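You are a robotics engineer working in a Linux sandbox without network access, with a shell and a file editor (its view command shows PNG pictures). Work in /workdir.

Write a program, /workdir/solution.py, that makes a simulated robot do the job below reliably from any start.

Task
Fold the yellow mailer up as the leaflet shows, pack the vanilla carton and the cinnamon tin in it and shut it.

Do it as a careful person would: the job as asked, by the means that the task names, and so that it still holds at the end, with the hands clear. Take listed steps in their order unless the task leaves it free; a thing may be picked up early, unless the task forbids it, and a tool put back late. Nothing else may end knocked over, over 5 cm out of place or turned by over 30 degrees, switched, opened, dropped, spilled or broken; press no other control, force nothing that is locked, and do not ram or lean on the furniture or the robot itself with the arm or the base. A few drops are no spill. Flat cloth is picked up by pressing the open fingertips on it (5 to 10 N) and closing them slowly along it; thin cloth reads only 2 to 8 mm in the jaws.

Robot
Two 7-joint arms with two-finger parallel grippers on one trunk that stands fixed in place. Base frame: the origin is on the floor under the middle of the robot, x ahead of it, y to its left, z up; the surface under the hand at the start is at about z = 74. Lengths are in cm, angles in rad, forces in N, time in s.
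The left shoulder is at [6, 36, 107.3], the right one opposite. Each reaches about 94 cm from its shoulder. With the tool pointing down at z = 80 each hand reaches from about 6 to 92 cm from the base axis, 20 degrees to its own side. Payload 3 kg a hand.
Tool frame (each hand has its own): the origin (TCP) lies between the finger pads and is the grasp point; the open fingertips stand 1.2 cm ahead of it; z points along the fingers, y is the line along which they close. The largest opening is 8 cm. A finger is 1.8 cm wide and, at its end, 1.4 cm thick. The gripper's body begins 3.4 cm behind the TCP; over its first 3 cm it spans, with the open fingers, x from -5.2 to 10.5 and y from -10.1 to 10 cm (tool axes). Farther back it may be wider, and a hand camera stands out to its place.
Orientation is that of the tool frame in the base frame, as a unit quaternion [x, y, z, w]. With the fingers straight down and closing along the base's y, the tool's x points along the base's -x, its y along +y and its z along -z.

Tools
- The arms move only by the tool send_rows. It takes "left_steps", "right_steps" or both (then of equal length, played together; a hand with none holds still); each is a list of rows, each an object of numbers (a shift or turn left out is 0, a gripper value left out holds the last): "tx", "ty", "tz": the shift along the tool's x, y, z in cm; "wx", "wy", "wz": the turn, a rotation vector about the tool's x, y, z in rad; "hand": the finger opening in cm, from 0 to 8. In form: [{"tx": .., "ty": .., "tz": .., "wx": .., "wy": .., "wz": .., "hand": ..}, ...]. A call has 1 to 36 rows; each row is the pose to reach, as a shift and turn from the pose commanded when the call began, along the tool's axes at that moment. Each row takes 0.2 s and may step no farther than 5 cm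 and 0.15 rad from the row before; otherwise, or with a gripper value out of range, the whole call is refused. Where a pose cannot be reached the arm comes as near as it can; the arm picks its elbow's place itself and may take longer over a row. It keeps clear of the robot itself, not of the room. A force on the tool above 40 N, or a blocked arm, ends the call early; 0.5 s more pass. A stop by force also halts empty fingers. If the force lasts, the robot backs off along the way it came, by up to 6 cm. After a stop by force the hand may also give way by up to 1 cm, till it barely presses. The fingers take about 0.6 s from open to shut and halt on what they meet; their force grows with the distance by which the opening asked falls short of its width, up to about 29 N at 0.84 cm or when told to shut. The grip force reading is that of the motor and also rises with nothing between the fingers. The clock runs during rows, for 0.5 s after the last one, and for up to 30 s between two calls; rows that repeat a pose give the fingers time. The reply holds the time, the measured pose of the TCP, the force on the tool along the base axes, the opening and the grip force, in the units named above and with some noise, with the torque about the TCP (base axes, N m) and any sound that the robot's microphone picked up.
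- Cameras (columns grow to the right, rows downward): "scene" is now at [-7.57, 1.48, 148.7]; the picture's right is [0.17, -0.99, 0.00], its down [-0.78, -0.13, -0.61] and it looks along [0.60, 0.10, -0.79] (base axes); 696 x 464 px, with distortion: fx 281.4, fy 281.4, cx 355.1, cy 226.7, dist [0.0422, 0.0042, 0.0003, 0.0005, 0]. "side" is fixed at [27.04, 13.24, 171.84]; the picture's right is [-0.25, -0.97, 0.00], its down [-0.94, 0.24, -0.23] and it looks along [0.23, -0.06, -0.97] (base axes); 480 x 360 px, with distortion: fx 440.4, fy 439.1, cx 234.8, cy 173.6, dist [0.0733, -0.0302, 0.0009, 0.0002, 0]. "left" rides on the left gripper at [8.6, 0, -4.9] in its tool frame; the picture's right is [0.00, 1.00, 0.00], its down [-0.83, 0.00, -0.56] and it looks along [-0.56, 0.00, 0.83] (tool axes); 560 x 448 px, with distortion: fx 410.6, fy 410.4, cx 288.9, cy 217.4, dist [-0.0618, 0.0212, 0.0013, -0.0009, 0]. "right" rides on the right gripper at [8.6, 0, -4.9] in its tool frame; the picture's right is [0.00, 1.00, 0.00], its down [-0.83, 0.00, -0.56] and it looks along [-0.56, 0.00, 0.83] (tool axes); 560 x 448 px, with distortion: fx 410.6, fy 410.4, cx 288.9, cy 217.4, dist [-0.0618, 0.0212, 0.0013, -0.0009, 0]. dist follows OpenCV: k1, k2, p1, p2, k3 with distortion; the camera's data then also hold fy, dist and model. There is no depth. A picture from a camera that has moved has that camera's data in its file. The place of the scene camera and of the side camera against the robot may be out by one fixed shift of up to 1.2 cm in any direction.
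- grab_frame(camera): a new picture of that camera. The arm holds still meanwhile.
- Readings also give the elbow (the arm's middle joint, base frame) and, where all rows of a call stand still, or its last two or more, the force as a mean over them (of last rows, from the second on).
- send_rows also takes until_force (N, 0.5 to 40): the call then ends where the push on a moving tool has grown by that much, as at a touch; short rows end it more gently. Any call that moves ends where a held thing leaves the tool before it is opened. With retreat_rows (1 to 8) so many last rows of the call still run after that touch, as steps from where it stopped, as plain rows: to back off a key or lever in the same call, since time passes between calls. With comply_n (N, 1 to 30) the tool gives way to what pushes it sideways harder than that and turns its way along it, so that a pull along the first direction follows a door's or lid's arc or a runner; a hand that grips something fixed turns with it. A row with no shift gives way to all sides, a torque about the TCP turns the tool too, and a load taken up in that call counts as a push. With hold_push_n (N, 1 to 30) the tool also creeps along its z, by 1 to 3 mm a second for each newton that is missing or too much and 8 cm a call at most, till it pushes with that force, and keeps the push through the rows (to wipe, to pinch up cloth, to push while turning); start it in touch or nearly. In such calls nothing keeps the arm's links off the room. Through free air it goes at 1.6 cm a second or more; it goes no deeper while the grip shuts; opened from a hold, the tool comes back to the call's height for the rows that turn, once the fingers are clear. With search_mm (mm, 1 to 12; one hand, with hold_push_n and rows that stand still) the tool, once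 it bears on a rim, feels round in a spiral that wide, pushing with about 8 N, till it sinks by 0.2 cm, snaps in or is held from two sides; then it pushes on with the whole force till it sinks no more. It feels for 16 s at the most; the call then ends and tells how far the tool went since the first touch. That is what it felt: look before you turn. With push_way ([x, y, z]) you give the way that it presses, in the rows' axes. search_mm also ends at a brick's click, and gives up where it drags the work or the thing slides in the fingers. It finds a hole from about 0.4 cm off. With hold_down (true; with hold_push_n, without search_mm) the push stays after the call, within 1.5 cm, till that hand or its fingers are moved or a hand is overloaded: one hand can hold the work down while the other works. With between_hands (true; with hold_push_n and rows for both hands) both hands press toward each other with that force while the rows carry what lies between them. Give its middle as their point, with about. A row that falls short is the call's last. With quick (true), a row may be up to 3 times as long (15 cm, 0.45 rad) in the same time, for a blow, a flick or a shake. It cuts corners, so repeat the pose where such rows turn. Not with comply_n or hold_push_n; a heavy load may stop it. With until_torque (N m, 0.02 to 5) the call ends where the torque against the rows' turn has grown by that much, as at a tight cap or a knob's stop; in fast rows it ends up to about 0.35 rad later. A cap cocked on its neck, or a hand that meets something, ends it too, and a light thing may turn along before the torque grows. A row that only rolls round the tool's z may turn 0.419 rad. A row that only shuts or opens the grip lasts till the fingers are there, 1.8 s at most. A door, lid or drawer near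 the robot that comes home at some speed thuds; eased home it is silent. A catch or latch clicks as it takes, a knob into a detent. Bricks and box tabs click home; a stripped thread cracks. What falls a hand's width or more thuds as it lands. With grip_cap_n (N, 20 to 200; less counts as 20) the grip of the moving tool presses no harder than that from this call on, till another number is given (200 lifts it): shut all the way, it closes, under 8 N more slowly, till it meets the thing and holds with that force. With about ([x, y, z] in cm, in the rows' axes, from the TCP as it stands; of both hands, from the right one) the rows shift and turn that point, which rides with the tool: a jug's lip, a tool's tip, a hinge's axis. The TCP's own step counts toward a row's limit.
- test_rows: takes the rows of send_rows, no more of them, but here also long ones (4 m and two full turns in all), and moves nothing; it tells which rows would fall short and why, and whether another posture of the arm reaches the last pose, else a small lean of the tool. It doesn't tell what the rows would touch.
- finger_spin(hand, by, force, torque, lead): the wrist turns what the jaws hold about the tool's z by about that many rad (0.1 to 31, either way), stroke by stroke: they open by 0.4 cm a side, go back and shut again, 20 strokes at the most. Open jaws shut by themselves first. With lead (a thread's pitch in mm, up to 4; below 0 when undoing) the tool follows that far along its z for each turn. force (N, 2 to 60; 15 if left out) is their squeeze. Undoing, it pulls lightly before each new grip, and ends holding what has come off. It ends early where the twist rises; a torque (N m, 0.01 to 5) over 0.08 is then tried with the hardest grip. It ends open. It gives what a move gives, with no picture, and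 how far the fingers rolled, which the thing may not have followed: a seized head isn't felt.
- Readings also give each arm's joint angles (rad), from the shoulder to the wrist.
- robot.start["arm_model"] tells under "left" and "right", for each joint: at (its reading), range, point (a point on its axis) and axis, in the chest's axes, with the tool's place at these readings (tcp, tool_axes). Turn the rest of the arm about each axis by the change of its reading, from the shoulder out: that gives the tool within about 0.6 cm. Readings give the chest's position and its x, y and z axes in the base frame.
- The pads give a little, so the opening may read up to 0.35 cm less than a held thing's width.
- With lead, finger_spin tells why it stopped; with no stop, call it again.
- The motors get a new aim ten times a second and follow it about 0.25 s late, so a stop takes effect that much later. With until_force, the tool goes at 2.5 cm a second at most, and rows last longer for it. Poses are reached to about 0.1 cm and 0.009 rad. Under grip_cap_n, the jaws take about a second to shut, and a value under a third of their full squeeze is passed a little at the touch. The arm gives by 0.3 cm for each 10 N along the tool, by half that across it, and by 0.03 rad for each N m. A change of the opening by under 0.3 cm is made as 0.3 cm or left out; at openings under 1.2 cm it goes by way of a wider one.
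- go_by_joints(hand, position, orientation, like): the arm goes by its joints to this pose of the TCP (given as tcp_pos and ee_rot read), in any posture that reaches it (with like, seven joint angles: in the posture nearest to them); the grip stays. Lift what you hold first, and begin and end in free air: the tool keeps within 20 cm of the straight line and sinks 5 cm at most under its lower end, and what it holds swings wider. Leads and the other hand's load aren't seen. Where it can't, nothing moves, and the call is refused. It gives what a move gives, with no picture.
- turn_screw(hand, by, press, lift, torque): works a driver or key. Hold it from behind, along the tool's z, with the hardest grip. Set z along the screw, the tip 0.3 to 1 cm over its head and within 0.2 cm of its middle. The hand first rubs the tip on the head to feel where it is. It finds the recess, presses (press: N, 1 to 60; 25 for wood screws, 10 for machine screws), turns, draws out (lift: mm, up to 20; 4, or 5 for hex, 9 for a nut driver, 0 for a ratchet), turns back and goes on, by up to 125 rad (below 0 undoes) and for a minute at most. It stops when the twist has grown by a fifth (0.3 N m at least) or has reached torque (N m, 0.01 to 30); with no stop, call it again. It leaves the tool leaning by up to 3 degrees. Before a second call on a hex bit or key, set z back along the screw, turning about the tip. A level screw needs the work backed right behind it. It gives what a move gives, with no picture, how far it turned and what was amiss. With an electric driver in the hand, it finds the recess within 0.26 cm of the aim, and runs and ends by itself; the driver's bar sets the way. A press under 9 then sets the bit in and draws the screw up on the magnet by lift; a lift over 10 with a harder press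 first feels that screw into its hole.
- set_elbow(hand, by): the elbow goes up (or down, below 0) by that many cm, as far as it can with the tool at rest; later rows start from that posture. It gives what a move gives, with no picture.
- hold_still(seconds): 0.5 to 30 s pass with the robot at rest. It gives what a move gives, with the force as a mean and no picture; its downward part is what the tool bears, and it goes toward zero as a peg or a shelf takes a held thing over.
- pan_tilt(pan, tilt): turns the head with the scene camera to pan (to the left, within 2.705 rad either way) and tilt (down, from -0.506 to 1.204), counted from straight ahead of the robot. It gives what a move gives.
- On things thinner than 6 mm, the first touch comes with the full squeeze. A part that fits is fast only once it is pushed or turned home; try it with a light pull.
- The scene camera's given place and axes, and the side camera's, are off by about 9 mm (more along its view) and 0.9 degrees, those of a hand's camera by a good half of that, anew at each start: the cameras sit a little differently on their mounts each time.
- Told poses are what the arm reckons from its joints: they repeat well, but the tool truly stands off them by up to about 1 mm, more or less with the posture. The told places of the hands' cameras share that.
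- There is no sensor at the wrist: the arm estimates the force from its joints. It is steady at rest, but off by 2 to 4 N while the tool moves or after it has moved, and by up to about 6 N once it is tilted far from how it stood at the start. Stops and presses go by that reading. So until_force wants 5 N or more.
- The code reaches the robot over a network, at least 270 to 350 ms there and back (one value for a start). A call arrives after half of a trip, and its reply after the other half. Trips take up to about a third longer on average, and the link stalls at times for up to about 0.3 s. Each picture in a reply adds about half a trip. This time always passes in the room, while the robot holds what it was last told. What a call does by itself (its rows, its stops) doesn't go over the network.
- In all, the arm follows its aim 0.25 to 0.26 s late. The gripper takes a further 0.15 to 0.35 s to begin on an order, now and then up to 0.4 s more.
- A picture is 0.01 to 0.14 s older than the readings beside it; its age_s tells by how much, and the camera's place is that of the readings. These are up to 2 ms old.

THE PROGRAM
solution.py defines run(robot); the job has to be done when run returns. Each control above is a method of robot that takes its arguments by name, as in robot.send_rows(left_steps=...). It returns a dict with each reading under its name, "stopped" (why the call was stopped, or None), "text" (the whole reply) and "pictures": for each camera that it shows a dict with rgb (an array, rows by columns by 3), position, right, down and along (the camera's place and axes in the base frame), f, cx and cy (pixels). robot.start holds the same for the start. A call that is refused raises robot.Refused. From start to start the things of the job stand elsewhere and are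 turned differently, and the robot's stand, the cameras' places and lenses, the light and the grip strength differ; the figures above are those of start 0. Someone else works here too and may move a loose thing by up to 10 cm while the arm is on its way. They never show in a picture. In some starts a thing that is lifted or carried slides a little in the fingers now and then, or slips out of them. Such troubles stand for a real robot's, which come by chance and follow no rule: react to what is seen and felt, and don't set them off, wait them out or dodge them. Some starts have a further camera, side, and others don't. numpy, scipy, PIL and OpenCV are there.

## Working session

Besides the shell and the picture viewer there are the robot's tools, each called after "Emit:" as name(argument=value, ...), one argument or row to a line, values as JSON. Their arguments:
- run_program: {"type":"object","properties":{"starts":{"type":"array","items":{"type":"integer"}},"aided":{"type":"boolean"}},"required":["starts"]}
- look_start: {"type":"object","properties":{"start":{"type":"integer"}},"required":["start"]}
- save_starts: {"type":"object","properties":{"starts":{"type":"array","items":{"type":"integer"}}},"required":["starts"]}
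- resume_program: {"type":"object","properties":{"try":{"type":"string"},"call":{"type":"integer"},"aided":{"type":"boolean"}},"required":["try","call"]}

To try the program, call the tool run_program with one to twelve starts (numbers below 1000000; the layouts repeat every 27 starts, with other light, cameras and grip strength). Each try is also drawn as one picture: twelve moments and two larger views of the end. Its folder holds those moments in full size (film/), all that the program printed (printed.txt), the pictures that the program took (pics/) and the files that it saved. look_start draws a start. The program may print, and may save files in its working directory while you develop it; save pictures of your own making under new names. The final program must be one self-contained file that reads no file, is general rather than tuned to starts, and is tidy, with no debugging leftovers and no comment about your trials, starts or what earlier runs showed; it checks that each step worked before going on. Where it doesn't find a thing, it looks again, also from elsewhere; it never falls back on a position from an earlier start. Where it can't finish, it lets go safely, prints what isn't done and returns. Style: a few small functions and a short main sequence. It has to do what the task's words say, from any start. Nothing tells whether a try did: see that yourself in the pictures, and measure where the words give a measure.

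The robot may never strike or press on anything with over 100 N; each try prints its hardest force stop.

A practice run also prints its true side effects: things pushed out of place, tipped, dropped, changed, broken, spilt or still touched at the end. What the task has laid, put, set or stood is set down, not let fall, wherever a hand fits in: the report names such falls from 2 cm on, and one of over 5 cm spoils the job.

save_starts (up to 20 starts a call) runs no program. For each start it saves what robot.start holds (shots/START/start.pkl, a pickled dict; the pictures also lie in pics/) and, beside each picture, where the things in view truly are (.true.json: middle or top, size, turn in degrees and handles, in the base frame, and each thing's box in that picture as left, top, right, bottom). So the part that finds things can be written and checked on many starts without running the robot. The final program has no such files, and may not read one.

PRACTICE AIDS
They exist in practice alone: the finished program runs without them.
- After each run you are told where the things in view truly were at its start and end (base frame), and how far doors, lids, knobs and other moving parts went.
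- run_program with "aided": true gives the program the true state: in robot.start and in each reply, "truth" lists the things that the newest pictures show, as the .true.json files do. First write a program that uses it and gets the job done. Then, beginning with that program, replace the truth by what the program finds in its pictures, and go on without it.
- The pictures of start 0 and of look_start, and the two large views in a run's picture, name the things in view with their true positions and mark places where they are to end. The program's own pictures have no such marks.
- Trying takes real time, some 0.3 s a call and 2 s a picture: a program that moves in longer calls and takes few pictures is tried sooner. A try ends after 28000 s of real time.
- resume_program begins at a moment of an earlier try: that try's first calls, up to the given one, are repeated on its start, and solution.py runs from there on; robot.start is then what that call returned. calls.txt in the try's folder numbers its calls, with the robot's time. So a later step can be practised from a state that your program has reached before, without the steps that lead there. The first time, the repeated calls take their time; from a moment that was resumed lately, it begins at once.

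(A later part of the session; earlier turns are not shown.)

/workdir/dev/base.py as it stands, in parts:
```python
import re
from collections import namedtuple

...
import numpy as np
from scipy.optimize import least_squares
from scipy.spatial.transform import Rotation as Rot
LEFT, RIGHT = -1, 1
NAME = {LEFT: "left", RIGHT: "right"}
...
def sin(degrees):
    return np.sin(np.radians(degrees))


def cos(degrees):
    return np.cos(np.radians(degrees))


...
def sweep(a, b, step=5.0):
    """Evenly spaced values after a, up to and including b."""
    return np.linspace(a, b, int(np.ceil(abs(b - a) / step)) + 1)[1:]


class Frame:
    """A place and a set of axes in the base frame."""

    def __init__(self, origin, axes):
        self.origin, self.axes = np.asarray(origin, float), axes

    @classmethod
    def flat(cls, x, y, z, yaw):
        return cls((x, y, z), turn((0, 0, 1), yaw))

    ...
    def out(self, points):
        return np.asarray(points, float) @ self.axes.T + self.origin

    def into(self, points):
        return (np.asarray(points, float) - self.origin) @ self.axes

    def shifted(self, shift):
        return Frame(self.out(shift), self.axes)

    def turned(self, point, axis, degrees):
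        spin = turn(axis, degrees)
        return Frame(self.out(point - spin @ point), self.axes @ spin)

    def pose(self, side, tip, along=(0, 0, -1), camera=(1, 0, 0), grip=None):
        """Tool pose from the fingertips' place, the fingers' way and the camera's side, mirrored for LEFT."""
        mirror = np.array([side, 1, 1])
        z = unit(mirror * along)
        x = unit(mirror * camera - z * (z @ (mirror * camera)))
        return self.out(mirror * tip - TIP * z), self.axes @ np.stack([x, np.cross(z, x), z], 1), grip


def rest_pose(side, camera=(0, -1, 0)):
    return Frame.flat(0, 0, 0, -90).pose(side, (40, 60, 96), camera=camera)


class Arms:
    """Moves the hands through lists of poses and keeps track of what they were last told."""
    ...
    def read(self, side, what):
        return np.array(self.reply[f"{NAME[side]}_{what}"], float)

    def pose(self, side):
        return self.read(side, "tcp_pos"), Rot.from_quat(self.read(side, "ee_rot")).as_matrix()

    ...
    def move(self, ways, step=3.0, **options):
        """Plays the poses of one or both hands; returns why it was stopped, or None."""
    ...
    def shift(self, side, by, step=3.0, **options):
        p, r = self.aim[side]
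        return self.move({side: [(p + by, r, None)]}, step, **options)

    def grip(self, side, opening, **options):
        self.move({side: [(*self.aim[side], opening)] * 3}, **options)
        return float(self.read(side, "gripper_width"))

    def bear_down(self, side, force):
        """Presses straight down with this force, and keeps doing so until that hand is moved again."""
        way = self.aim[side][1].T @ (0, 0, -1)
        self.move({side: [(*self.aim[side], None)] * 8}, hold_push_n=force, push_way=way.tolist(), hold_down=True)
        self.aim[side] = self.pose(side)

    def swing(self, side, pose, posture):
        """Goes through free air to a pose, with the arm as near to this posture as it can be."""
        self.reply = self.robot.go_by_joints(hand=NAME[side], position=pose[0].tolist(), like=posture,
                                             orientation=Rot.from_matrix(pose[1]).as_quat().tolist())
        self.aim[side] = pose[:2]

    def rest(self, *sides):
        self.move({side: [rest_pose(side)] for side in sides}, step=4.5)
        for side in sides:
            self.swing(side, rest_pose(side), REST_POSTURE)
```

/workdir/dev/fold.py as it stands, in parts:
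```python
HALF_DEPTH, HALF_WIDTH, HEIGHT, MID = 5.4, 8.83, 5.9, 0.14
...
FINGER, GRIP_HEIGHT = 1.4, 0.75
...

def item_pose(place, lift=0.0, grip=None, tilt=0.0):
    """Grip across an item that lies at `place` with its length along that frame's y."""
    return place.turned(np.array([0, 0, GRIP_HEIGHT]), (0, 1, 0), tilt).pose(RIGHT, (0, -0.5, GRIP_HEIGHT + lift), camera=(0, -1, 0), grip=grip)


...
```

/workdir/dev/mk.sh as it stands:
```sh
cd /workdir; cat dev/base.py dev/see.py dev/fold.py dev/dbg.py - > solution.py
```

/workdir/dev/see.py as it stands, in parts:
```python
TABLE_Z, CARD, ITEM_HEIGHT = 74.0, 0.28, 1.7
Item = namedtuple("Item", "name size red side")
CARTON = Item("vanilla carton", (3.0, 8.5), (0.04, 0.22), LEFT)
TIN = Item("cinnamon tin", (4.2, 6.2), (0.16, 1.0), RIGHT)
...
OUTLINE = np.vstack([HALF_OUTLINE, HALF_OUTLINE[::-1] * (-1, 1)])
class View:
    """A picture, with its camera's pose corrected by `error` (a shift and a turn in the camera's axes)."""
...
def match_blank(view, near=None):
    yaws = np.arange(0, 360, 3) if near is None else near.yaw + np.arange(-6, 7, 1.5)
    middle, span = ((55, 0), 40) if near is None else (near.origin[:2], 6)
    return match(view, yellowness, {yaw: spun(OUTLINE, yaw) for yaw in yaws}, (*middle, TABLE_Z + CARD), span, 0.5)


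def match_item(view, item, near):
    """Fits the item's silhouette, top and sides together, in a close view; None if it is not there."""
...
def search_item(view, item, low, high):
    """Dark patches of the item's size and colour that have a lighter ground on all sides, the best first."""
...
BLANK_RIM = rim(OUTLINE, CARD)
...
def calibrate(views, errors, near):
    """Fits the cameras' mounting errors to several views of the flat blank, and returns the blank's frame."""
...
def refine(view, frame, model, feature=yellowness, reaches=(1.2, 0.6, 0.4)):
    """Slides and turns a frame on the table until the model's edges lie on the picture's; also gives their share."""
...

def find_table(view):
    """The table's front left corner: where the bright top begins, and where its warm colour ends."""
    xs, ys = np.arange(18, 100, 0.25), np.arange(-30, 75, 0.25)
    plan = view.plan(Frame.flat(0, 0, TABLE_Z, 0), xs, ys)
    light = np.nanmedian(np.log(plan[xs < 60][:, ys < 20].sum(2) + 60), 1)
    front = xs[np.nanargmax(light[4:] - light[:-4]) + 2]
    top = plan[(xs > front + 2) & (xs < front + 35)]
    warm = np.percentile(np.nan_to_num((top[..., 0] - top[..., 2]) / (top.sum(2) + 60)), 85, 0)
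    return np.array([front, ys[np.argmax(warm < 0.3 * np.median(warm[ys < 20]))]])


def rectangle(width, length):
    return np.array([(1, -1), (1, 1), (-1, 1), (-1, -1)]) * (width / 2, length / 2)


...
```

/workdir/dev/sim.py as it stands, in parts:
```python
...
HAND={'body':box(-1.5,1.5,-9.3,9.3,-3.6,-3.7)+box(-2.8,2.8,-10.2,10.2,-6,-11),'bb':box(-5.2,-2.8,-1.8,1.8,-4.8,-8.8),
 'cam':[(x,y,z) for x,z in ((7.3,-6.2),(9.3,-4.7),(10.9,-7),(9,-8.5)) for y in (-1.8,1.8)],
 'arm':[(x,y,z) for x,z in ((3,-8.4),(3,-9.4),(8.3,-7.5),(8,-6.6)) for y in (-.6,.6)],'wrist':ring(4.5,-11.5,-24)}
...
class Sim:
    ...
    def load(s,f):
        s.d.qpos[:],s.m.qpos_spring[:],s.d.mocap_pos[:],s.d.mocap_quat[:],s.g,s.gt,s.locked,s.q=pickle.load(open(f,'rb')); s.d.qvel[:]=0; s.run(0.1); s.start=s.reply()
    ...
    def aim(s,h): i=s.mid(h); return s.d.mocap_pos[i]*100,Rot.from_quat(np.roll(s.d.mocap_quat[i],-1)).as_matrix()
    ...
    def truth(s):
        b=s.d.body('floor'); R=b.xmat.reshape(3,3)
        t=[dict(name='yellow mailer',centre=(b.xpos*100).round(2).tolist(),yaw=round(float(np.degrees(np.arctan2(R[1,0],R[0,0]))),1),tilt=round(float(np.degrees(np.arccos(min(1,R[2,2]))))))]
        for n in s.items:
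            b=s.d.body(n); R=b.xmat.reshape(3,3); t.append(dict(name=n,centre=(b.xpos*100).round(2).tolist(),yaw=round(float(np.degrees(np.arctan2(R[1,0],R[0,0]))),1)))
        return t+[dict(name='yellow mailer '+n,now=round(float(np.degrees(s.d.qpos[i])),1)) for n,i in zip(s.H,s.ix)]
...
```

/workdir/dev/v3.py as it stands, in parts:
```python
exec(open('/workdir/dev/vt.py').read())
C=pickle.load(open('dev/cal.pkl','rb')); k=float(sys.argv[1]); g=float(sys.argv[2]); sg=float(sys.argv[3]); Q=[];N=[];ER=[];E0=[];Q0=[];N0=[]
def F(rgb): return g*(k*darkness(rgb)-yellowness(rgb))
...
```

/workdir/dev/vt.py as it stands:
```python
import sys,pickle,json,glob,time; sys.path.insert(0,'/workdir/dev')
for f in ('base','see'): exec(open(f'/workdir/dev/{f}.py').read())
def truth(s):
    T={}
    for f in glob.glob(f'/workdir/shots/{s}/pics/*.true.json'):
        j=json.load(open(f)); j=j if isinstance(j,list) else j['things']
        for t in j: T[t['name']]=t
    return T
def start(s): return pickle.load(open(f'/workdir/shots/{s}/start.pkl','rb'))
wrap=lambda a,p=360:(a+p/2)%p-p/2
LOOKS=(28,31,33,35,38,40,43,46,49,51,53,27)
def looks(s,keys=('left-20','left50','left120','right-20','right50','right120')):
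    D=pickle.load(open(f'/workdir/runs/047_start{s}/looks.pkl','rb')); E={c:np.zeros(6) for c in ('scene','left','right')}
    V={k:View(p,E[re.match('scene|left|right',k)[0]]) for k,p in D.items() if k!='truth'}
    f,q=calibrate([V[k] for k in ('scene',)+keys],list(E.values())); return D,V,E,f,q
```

```bash
cd /workdir; python3 - <<'E'
s=open('dev/see.py').read()
s=s.replace("    return np.array([front, ys[np.argmax(warm < 0.3 * np.median(warm[ys < 20]))]])","    return np.array([front, ys[np.argmax(warm < 0.3 * np.median(warm[ys < 20]))]])")
open('dev/see.py','w').write(s)
s=open('dev/base.py').read()
s=s.replace('''class Frame:
''','''def wrap(degrees):
    return (degrees + 180) % 360 - 180


class GiveUp(Exception):
    """The job cannot go on."""


def require(condition, what):
    if not condition:
        raise GiveUp(what)


class Frame:
''',1)
s=s.replace('''    def shifted(self, shift):''','''    def near(self, other, distance, degrees):
        return np.linalg.norm(self.origin - other.origin) < distance and abs(wrap(self.yaw - other.yaw)) < degrees

    def shifted(self, shift):''')
a=s.index('    def bear_down'); b=s.index('    def swing'); s=s[:a]+s[b:]
open('dev/base.py','w').write(s)
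s=open('dev/fold.py').read()
s=s[:s.index('def item_pose')].rstrip()+'\n'
open('dev/fold.py','w').write(s)
E
cat > dev/prep.py <<'E'
CLEAR_DEPTH, CLEAR_WIDTH = 41, 81
HUB = np.array([0, 4.2, 0])
HAND_CORNERS = np.array([(x, y * s, z) for s in (-1, 1) for x, y, z in (
    (2.8, 10.2, -6), (-2.8, 10.2, -6), (10.9, 1.8, -7), (9.3, 1.8, -4.7), (-5.2, 1.8, -4.8), (0, 5.4, 1.2))])
CORNERS = {"front": (13.47, -5.55), "rear": (13.47, 5.55), "wing": (7.27, 21.72)}


def clearance(table, pose):
    """How far a hand stays from the things behind and to the right of the table's clear part."""
    x, y, z = (HAND_CORNERS @ pose[1].T + pose[0]).T
    return min((y - table[1] + CLEAR_WIDTH).min(), (table[0] + CLEAR_DEPTH + (z - TABLE_Z) / 4 - x).min())


def look_pose(side, target, azimuth, distance):
    """The hand's camera looks at the target from the robot's side, or from `azimuth` farther outward."""
    way = np.array([sin(azimuth), -cos(azimuth), 0])
    tip = way * (0.56 * distance - 8.6) + (0, 0, 0.83 * distance - 6.1)
    return Frame.flat(*target[:2], TABLE_Z, -90).pose(side, tip, camera=way, grip=8)


def look_from(arms, eyes, side, *where):
    arms.move({side: [look_pose(side, *where)]}, step=4.5)
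    return eyes.look(side)


def survey(arms, eyes):
    """Looks at the blank from several places to learn how the cameras sit, and returns the table's corner."""
    for _ in range(3):
        views = [eyes.look()]
        rough = match_blank(views[0])[1]
        middle = np.minimum(rough.out(HUB), (60, 20, TABLE_Z))
        for side in NAME:
            for across, azimuth, distance in ((6, 0, 45), (-6, 0, 32), (-2, 120, 40)):
                views.append(look_from(arms, eyes, side, middle + (0, across * side, 0), azimuth, distance))
            arms.rest(side)
        quality = calibrate(views, list(eyes.errors.values()), rough)[1]
        print('calibration', round(quality, 2))  # DEV
        if quality > 0.5:
            return find_table(views[0])
    raise GiveUp("the mailer was not found")


def find_blank(eyes):
    for _ in range(3):
        view = eyes.look()
        blank, share = refine(view, match_blank(view)[1], BLANK_RIM)
        if share > 0.5:
            return blank
    raise GiveUp("the flat mailer was lost from sight")


def item_guesses(view, table, item):
    return search_item(view, item, table + (1, -CLEAR_WIDTH + 1), table + (CLEAR_DEPTH + 4, -2))


def find_item(arms, eyes, table, item, keep_off=None):
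    """Takes a close look at likely patches, from the head's view and then from the hand's, till one is the item."""
    last = eyes.seen.get(item)
    for across in (None, -20, -40, -60):
        view = eyes.look() if across is None else look_from(arms, eyes, item.side, table + (20, across), 0, 50)
        guesses = sorted(item_guesses(view, table, item), key=lambda p: last is None or np.linalg.norm(p - last) > 3)
        for guess in guesses[:4]:
            crowded = keep_off is not None and np.linalg.norm(guess - keep_off.origin) < 24
            for azimuth in (0, 60):
                close = look_from(arms, eyes, item.side, guess, azimuth, 40 if crowded else 25)
                if place := match_item(close, item, guess):
                    eyes.seen[item] = place.origin
                    return place
        arms.rest(item.side)
    raise GiveUp(f"the {item.name} was not found")


def item_pose(place, lift=0.0, grip=None, tilt=0.0, lean=0.0):
    """Grip across an item that lies at `place` with its length along that frame's y."""
    tips = np.array([0, -0.5, GRIP_HEIGHT + lift])
    return place.turned(tips, (0, 1, 0), tilt).turned(tips, (1, 0, 0), lean).pose(RIGHT, tips, camera=(0, -1, 0), grip=grip)


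def choose_grip(table, item, place):
    """The frame and lean of the plainest grip that keeps the hand off the things around."""
    grips = []
    for spin, twist, lean in product((0, 180, 90, 270)[:4 if item is TIN else 2], (0, -20, 20), (0, -28)):
        frame = place.turned(np.zeros(3), (0, 0, 1), spin + twist)
        outward = wrap(item.side * (frame.yaw + 90))
        if -65 < outward < 150 and not (spin % 180 and twist):
            room = min(clearance(table, item_pose(frame, lean=lean)), 0)
            grips.append((100 * room - abs(twist) - abs(lean) - spin % 180 - abs(outward) / 50, frame, lean))
    return max(grips, key=lambda grip: grip[0])[1:]


def holds(arms, item):
    return arms.read(item.side, "gripper_width") > 1.2


def pick(arms, item, frame, lean=0.0):
    arms.move({item.side: [item_pose(frame, 13, 8, lean=lean), item_pose(frame, 1.6, lean=lean)]})
    if not arms.move({item.side: [item_pose(frame, lean=lean)]}, step=0.4, until_force=8):
        arms.grip(item.side, 0, grip_cap_n=20)
    print('   pick', item.name, frame.yaw.round(), lean, arms.read(item.side, 'gripper_width'))  # DEV
    return holds(arms, item) and arms.read(item.side, "gripper_width") < item.size[1] + 0.8


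def gap(blanks, places):
    """The distance from each place to the nearest of the blank's positions."""
    return np.min([[-cv2.pointPolygonTest(np.float32(OUTLINE), tuple(point[:2]), True) for point in blank.into(places)]
                   for blank in blanks], 0)


def stow(arms, eyes, table, item, path):
    """Lays an item toward the back of the table, beside the lane and off the blank's path."""
    places = np.array([(*(table + (x, -y)), TABLE_Z) for x in range(6, 33, 2) for y in range(4, 72, 2)])
    cost = np.linalg.norm(places[:, :2] - stowing_place(table, item), axis=1) + 30 * (6.5 - gap(path, places)).clip(0)
    for other in eyes.seen.keys() - {item}:
        cost += 30 * (13 - np.linalg.norm(places - eyes.seen[other], axis=1)).clip(0)
    for _ in range(4):
        frame, lean = choose_grip(table, item, find_item(arms, eyes, table, item, path[0] if len(path) == 1 else None))
        spot = Frame(places[cost.argmin()], frame.axes)
        done = pick(arms, item, frame, lean)
        if done:
            arms.move({item.side: [item_pose(frame, 1.5, lean=lean), item_pose(spot, 1.5, lean=lean)]})
            arms.move({item.side: [item_pose(spot, 0.05, lean=lean)]}, step=0.4, until_force=8)
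            done = holds(arms, item)
        arms.grip(item.side, 8, grip_cap_n=200)
        arms.shift(item.side, (0, 0, 14))
        arms.rest(item.side)
        if done:
            eyes.seen[item] = spot.origin
            return
    raise GiveUp(f"the {item.name} could not be moved out of the way")


def where_is(arms, eyes, table, item):
    """The item's place as last seen, if the head's view still shows it there; else it is sought anew."""
    last = eyes.seen.get(item)
    if last is None or not any(np.linalg.norm(p - last) < 2.5 for p in item_guesses(eyes.look(), table, item)):
        find_item(arms, eyes, table, item)
        arms.rest(item.side)
    return eyes.seen[item]


def lane(table):
    return np.clip(0, table[1] - 48, table[1] - 27)


def stowing_place(table, item):
    return table[0] + 32, np.clip(lane(table) - 24 * item.side, table[1] - 70, table[1] - 4)


def blank_path(table, blank, goal):
    """Frames that take the blank to where it has room to turn, turn it, and take it to its goal."""
    start, end = (np.r_[frame.out(HUB)[:2], wrap(frame.yaw + 90)] for frame in (blank, goal))
    middle = (max(table[0] + 12, 42), lane(table))
    stops = [start, end] if abs(start[2]) < 25 else [start, np.r_[middle, start[2]], np.r_[middle, 0], end]
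    path = [blank]
    for a, b in zip(stops, stops[1:]):
        for t in sweep(0, 1, 1 / max(1, np.linalg.norm((b - a) / (1.5, 1.5, 4)))):
            x, y, yaw = a + t * (b - a)
            path.append(Frame.flat(x, y, TABLE_Z, yaw - 90).shifted(-HUB))
    return path


def corner_pose(blank, flap, corner, play=0.15, z=0.03):
    """Closed fingertips in a hollow corner of the blank's outline."""
    x, y = CORNERS[corner]
    return blank.pose(flap, (x + 0.9 + play, y + np.sign(y) * (FINGER + play), z), grip=0)


def choose_corners(table, path):
    """The two opposite corners, one for each hand, with which the hands can follow the path farthest."""
    def works(blank, corners):
        poses = {side: corner_pose(blank, *corner) for side, corner in corners.items()}
        x, y, _ = poses[LEFT][0] - poses[RIGHT][0]
        return abs(x) < 1.1 * y and all(clearance(table, pose) > -2 for pose in poses.values())
    choices = []
    for far, flap, side in product(("rear", "wing"), NAME, NAME):
        corners = {side: (flap, far), -side: (-flap, "front")}
        choices.append((corners, list(takewhile(lambda blank: works(blank, corners), path))))
    return max(choices, key=lambda choice: len(choice[1]))


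def slide_blank(arms, eyes, table, path):
    """Cages the blank between two fingertips and guides it along as much of the path as they can."""
    corners, path = choose_corners(table, path)
    require(len(path) > 1, "the flat mailer lies where the hands cannot turn it")
    print('   slide', corners, len(path))  # DEV

    def way(*stations):
        return {side: [corner_pose(blank, *corner, *how) for blank, *how in stations] for side, corner in corners.items()}
    for side, (above,) in way((path[0], 6, 20)).items():
        arms.move({side: [rest_pose(side, (1, 0, 0)), above]}, step=4.5)
    arms.move(way((path[0], 1.5, 8), (path[0], 1.5, 0.8)))
    if refine(eyes.look(), path[0], BLANK_RIM)[0].near(path[0], 0.8, 3):
        arms.move(way((path[0], 1.5)), step=0.2)
        arms.move(way((path[0],)), step=0.5)
        arms.move(way(*[(blank,) for blank in path]))
        arms.move(way((path[-1], 0.8), (path[-1], 1.2, 1.5)), step=0.5)
    arms.move({side: [(p + (0, 0, 20), r, None), rest_pose(side, (1, 0, 0))] for side, (p, r) in arms.aim.items()}, step=4.5)
    arms.rest(LEFT, RIGHT)


def bring_to_edge(arms, eyes, table):
    """Clears the items away and lays the blank so that its front wall overhangs the table's edge."""
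    goal = Frame.flat(table[0] + HALF_DEPTH + 0.5, lane(table), TABLE_Z, -90)
    for _ in range(14):
        places = {item: where_is(arms, eyes, table, item) for item in (TIN, CARTON)}
        blank = find_blank(eyes); DBG('blank', blank)
        there = blank.near(goal, 0.8, 2.5)
        path = [blank] * 2 if there else blank_path(table, blank, goal)
        in_way = [item for item, place in places.items() if gap(path, [place])[0] < 5.5
                  or there and np.linalg.norm(place[:2] - stowing_place(table, item)) > 3]
        if in_way:
            stow(arms, eyes, table, in_way[0], path)
        elif there:
            return blank
        else:
            slide_blank(arms, eyes, table, path)
    raise GiveUp("the flat mailer could not be brought to the table's edge")
E
sed -i 's/^from collections import namedtuple/from collections import namedtuple\nfrom itertools import product, takewhile/' dev/base.py
cat > dev/kd.py <<'E'
"""Kinematic dry run with mocked vision: IK margins and clearances to the room."""
import sys,io,contextlib,json,glob; sys.path.insert(0,'/workdir/dev')
import sim,kin,numpy as np
for f in ('base','see','fold','prep'): exec(open(f'/workdir/dev/{f}.py').read())
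PTS=[]
for n,V in sim.HAND.items():
    V=np.array(V,float); PTS+=[a+(b-a)*t for i,a in enumerate(V) for b in V[:i] for t in (0,.25,.5,.75,1)] if n!='wrist' else [(4.5*np.cos(a),4.5*np.sin(a),z) for a in np.arange(8)*np.pi/4 for z in range(-12,-30,-3)]
PTS=np.unique(np.round(np.array(PTS+[(0,0,1.2)],float)),axis=0)
def room(front,L):
    d=np.array([front+19,L-86.2,74])
    B={'drum':((0,0),5.6,5.6,11),'grater':((10,.5),6.7,8,10.1),'dish':((-10.5,.5),8.5,8.5,4.3),'column':((-9,-11.5),3,3,7.5),'gbase':((6,-18.5),12,22,4),'leaf2':((30,-18.5),8,40,27),'tray':((4.2,105.5),12,9,2),'leaflet':((26,45),6,70,10),'leaflet ':((30,45),6,70,27)}
    return {k:(d+[c[0]-a/2,c[1]-b/2,0],d+[c[0]+a/2,c[1]+b/2,h]) for k,(c,a,b,h) in B.items()}
class K(sim.Sim):
    def __init__(s,front,L):
        s.physics=False; s.room=room(front,L); s.near={}; super().__init__()
    def reach(s,h,p,R,like=None):
        super().reach(h,p,R,like); P=PTS@R.T+p
        for k,(lo,hi) in s.room.items():
            d=np.maximum(lo-P,P-hi); d=(np.linalg.norm(d.clip(0),axis=1)+d.max(1).clip(None,0)).min()
            if d<1.5: s.near[k]=min(s.near.get(k,9),round(float(d),1))
        o='left' if h=='right' else 'right'; q,Q=s.aim(o); d=np.linalg.norm(P[::3,None]-(PTS[::3]@Q.T+q)[None],axis=2).min()
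        if d<2.5: s.near['hands']=min(s.near.get('hands',9),round(float(d),1))
    def rep(s,lim=0.12):
        o={k:v for k,v in s.margin.items() if 'UN' in k or v[0]<lim}; o.update(s.near); s.margin={}; s.near={}; return o
def truth(s):
    T={}
    for f in glob.glob(f'/workdir/shots/{s}/pics/*.true.json'):
        j=json.load(open(f)); j=j if isinstance(j,list) else j['things']
        for t in j: T[t['name']]=t
    return T
def DBG(*a,**k): pass
E
python3 - <<'E'
exec(open('/workdir/dev/vt.py').read())
T={}
for s in range(27):
    v=View(start(s)['pictures']['scene'],np.zeros(6)); f=match_blank(v)[1]; c=find_table(v)-(f.origin-truth(s)['yellow mailer']['centre'])[:2]
    T[s]=(round((c[0]-3.5)/5)*5+3.5,round((c[1]-1.7)/5)*5+1.7)
print(T); pickle.dump(T,open('/workdir/dev/tables.pkl','wb'))
E
cat > dev/k4.py <<'E'
exec(open('/workdir/dev/kd.py').read()); import pickle
TB=pickle.load(open('/workdir/dev/tables.pkl','rb'))
class E:
    def __init__(s): s.seen={}; s.errors={}
    def look(s,*a): return None
for st in map(int,sys.argv[1:]):
    T=truth(st); table=np.array(TB[st]); S=K(*table); arms=Arms(S); eyes=E(); m=T['yellow mailer']; W={'b':Frame.flat(*m['centre'][:2],74,m['yaw'])}; log=[]
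    P={it:Frame.flat(*T[it.name]['centre'][:2],74,T[it.name]['yaw']-90) for it in (TIN,CARTON)}
    def find_item(arms,eyes,table,item,k=None):
        o=eyes.seen.setdefault(item,P[item].origin); look_from(arms,eyes,item.side,o,0,25); return Frame(o,P[item].axes)
    where_is=lambda a,e,t,i:e.seen.setdefault(i,P[i].origin); find_blank=lambda e:W['b']; refine=lambda v,f,m:(f,1); holds=lambda a,i:True
    if 'O' not in dir(): O=dict(stow=stow,slide=slide_blank,pick=pick)
    def pick(a,i,f,l=0): O['pick'](a,i,f,l); log.append('(%d,%d,%.0f)'%(wrap(f.yaw-P[i].yaw),l,clearance(table,item_pose(f,lean=l)))); return True
    def stow(a,e,t,i,p): O['stow'](a,e,t,i,p); log.append('%s%s%s'%(i.name[0],(e.seen[i][:2]-stowing_place(t,i)).round().astype(int),S.rep() or ''))
    def slide_blank(a,e,t,p): O['slide'](a,e,t,p); c,q=choose_corners(t,p); W['b']=q[-1]; log.append('S%d/%d%s'%(len(q),len(p),S.rep() or ''))
    with contextlib.redirect_stdout(io.StringIO()):
        arms.rest(LEFT,RIGHT); S.rep()
        try: bring_to_edge(arms,eyes,table)
        except GiveUp as e: log.append(str(e))
    print(st,table,m['yaw'],*log,flush=True)
E
(python3 dev/k4.py $(seq 0 13) > /tmp/a &  python3 dev/k4.py $(seq 14 26) > /tmp/b; wait); cat /tmp/a /tmp/b
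```

```text
{0: (28.5, 51.7), 1: (33.5, 26.7), 2: (33.5, 31.7), 3: (38.5, 31.7), 4: (33.5, 26.7), 5: (43.5, 46.7), 6: (33.5, 41.7), 7: (38.5, 41.7), 8: (38.5, 26.7), 9: (38.5, 41.7), 10: (43.5, 46.7), 11: (33.5, 36.7), 12: (43.5, 36.7), 13: (43.5, 36.7), 14: (33.5, 36.7), 15: (33.5, 31.7), 16: (33.5, 36.7), 17: (38.5, 41.7), 18: (33.5, 41.7), 19: (38.5, 36.7), 20: (33.5, 31.7), 21: (33.5, 36.7), 22: (38.5, 31.7), 23: (33.5, 36.7), 24: (33.5, 26.7), 25: (38.5, 36.7), 26: (38.5, 36.7)}
0 [28.5 51.7] -48.0 (90,-28,2) c[0 0]{'leaflet': 0.0} S23/23 (-180,0,9) v[0 0]{'leaflet': -0.4}
1 [33.5 26.7] -63.0 (0,0,13) v[0 0] S18/18 (0,0,3) c[0 1]{'leaflet': 1.4}
2 [33.5 31.7] 108.0 (0,0,4) v[0 0]{'leaflet': -0.1} S28/51{'right': (0.0, 4), 'right UNREACH': [30.9, -28.6, 90.4], 'left': (0.06, 7)} S21/25{'right': (0.11, 4), 'leaflet': 1.0} S4/4{'right': (0.02, 4)} (-180,0,6) c[0 0]{'leaflet': 0.3}
3 [38.5 31.7] -170.0 (-180,0,14) v[0 0] S25/29{'leaflet ': -1.0, 'leaflet': -1.8} S4/4 (-180,0,2) c[0 0]{'leaflet': -0.0}
4 [33.5 26.7] -140.0 (-180,0,27) v[0 0] S27/27 (20,-28,-0) c[0 1]{'leaflet': -1.8, 'leaflet ': 1.3}
5 [43.5 46.7] -97.0 S9/9 (-180,-28,-1) c[0 0]{'drum': 1.1} (0,0,18) v[0 1]
6 [33.5 41.7] 97.0 (0,0,15) v[0 0]{'leaflet': -0.6} S33/56{'right': (0.0, 4), 'right UNREACH': [29.6, -27.3, 92.8], 'left': (0.05, 7)} S21/25{'leaflet': 1.0} S4/4{'right': (0.02, 4)} (-180,0,1) c[0 0]{'right': (0.0, 7), 'leaflet': -0.0}
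7 [38.5 41.7] -120.0 (20,0,-5) v[0 2]{'leaflet ': -1.6, 'leaflet': -3.0} S18/18 (-90,-28,-1) c[0 0]{'leaflet ': 1.3, 'leaflet': -2.3}
8 [38.5 26.7] -69.0 (0,0,12) v[0 0] S15/15 (20,0,-0) c[0 1]{'leaflet': 0.3}
9 [38.5 41.7] -173.0 (0,0,4) c[0 0] S10/33{'leaflet ': -3.0, 'leaflet': -3.0} S21/25{'leaflet': 1.0} S4/4 (0,0,19) v[0 0]{'leaflet': -0.5}
10 [43.5 46.7] -136.0 (-180,0,0) c[ 0 50]{'right UNREACH': [72.3, 13.9, 91.4], 'leaflet': 1.1} S22/22 (-180,0,2) c[0 0]{'right UNREACH': [75.2, 5.8, 77.4], 'leaflet': 1.1} (-180,0,22) v[0 1]{'leaflet': 1.2}
11 [33.5 36.7] 111.0 (0,0,2) c[ 0 -7]{'leaflet': 1.3} S28/50{'left': (0.0, 7), 'left UNREACH': [28.2, 9.1, 76.0]} S20/24{'leaflet': 1.1} S4/4{'right': (0.02, 4)} (0,0,3) c[0 1] (-180,0,8) v[0 1]{'leaflet': 0.2}
12 [43.5 36.7] -82.0 S8/8 (180,0,4) c[0 1] (-180,0,20) v[0 1]
13 [43.5 36.7] 134.0 S19/41 S20/24{'leaflet': 1.1} S4/4 (-180,0,0) c[0 1]{'grater': 1.1, 'leaflet': 0.0} (-180,0,3) v[0 1]
14 [33.5 36.7] -59.0 S14/14
15 [33.5 31.7] -16.0 (-180,0,27) v[0 4] the flat mailer lies where the hands cannot turn it
16 [33.5 36.7] 23.0 (0,0,7) c[0 1]{'leaflet': 1.2} S12/35{'right': (0.07, 7)} S21/25{'leaflet': 1.0} S4/4{'right': (0.09, 4)}
17 [38.5 41.7] -115.0 S14/14 (0,0,9) v[0 0]
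18 [33.5 41.7] -22.0 (-180,0,8) c[0 0] the flat mailer lies where the hands cannot turn it
19 [38.5 36.7] 50.0 (0,0,18) v[0 1]{'leaflet': 0.3} S27/49 S20/24{'leaflet': 1.1} S4/4 (0,-28,-2) c[0 1]{'grater': 0.4, 'drum': 0.6, 'leaflet': -1.9, 'leaflet ': 1.4}
20 [33.5 31.7] -81.0 (0,0,13) c[ 0 -2] (-180,0,12) v[0 0]{'leaflet': -0.2} S8/8
21 [33.5 36.7] -46.0 (0,0,15) v[0 5]{'leaflet': 0.2} S23/23 (180,0,2) c[0 1]{'leaflet': -0.1} (0,0,1) v[0 1]{'leaflet': -0.1}
22 [38.5 31.7] -86.0 S8/8 (0,0,18) v[0 0]
23 [33.5 36.7] 46.0 (-180,-28,0) c[ 0 -3]{'right': (0.04, 4), 'leaflet': -1.5, 'leaflet ': 0.6} (0,0,25) v[0 1] S24/46{'right': (0.0, 7)} S20/24{'leaflet': 1.1} S4/4{'right': (0.09, 4)} (-180,0,2) c[0 1]{'leaflet': 1.5}
24 [33.5 26.7] -99.0 S13/13{'right': (0.05, 4)} (0,0,7) c[0 1]{'leaflet': 0.7} (-20,-28,-3) v[0 0]{'leaflet ': -1.0, 'leaflet': -2.9}
25 [38.5 36.7] -160.0 (-180,0,14) c[ 0 -3] (0,0,25) v[0 1] S27/27{'leaflet': 0.6} (-180,0,6) c[0 1]
26 [38.5 36.7] 16.0 (-180,0,8) c[0 1]{'leaflet': -0.6} S13/36 S21/25{'leaflet': 1.0} S4/4 (160,-28,1) v[0 1]{'leaflet': -0.5}
```

```bash
cd /workdir; python3 - <<'E'
s=open('dev/see.py').read()
a=s.index('def find_table'); b=s.index('def rectangle')
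s=s[:a]+'''class Table:
    """The clear part of the table: its front edge, its two sides, and how far back it reaches at each y."""

    def __init__(self, view):
        xs, self.ys = np.arange(18, 105, 0.25), np.arange(-70, 75, 0.25)
        plan = np.nan_to_num(view.plan(Frame.flat(0, 0, TABLE_Z, 0), xs, self.ys))
        ahead = np.abs(self.ys + 5) < 25
        light = np.median(np.log(plan[xs < 60][:, ahead].sum(2) + 60), 1)
        self.front = xs[np.argmax(light[4:] - light[:-4]) + 2]
        warmth = (plan[..., 0] - plan[..., 2]) / (plan.sum(2) + 60)
        warmth /= np.median(warmth[(xs > self.front + 20) & (xs < self.front + 38)][:, ahead])
        across = np.percentile(warmth[(xs > self.front + 2) & (xs < self.front + 35)], 85, 0)
        self.left = self.ys[np.argmax((across < 0.3) & (self.ys > 0))]
        self.right = self.left - CLEAR_WIDTH
        taken = cv2.morphologyEx(np.uint8(warmth < 0.6), cv2.MORPH_OPEN, np.ones((17, 17))) | (xs > self.front + 52)[:, None]
        self.backs = minimum_filter1d(xs[np.argmax(taken & (xs > self.front + 38)[:, None], 0)] - 1.5, 25)

    def back(self, y):
        return np.interp(np.minimum(y, self.left - 5), self.ys, self.backs)


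'''+s[b:]
s=s.replace("TABLE_Z, CARD, ITEM_HEIGHT = 74.0, 0.28, 1.7","TABLE_Z, CLEAR_WIDTH, CARD, ITEM_HEIGHT = 74.0, 81.0, 0.28, 1.7")
open('dev/see.py','w').write(s)
E
sed -i 's/^from scipy.optimize/from scipy.ndimage import minimum_filter1d\nfrom scipy.optimize/' dev/base.py
python3 - <<'E'
exec(open('/workdir/dev/vt.py').read())
C=pickle.load(open('dev/cal.pkl','rb')); out=[]
for s in LOOKS:
    D=pickle.load(open(f'runs/047_start{s}/looks.pkl','rb')); v=View(D['scene'],C[s][0]['scene']); t=Table(v)
    xs=np.arange(t.front+62,t.front-5,-0.33); ys=np.arange(t.left+12,t.left-102,-0.33); im=np.nan_to_num(v.plan(Frame.flat(0,0,74,0),xs,ys))[:204,:345,::-1].astype(np.uint8).copy()
    P=lambda x,y:(int((ys[0]-y)/0.33),int((xs[0]-x)/0.33))
    cv2.polylines(im,[np.array([P(t.front,t.left),P(t.front,t.right)]+[P(t.back(y),y) for y in np.arange(t.right,t.left)])],True,(255,0,0)); cv2.putText(im,str(s%27),(5,200),0,0.5,(0,255,0)); out.append(im[:200,:340])
cv2.imwrite('v/a.png',np.vstack([np.hstack(out[i:i+4]) for i in (0,4,8)]))
E
```

```text
(no output)
```

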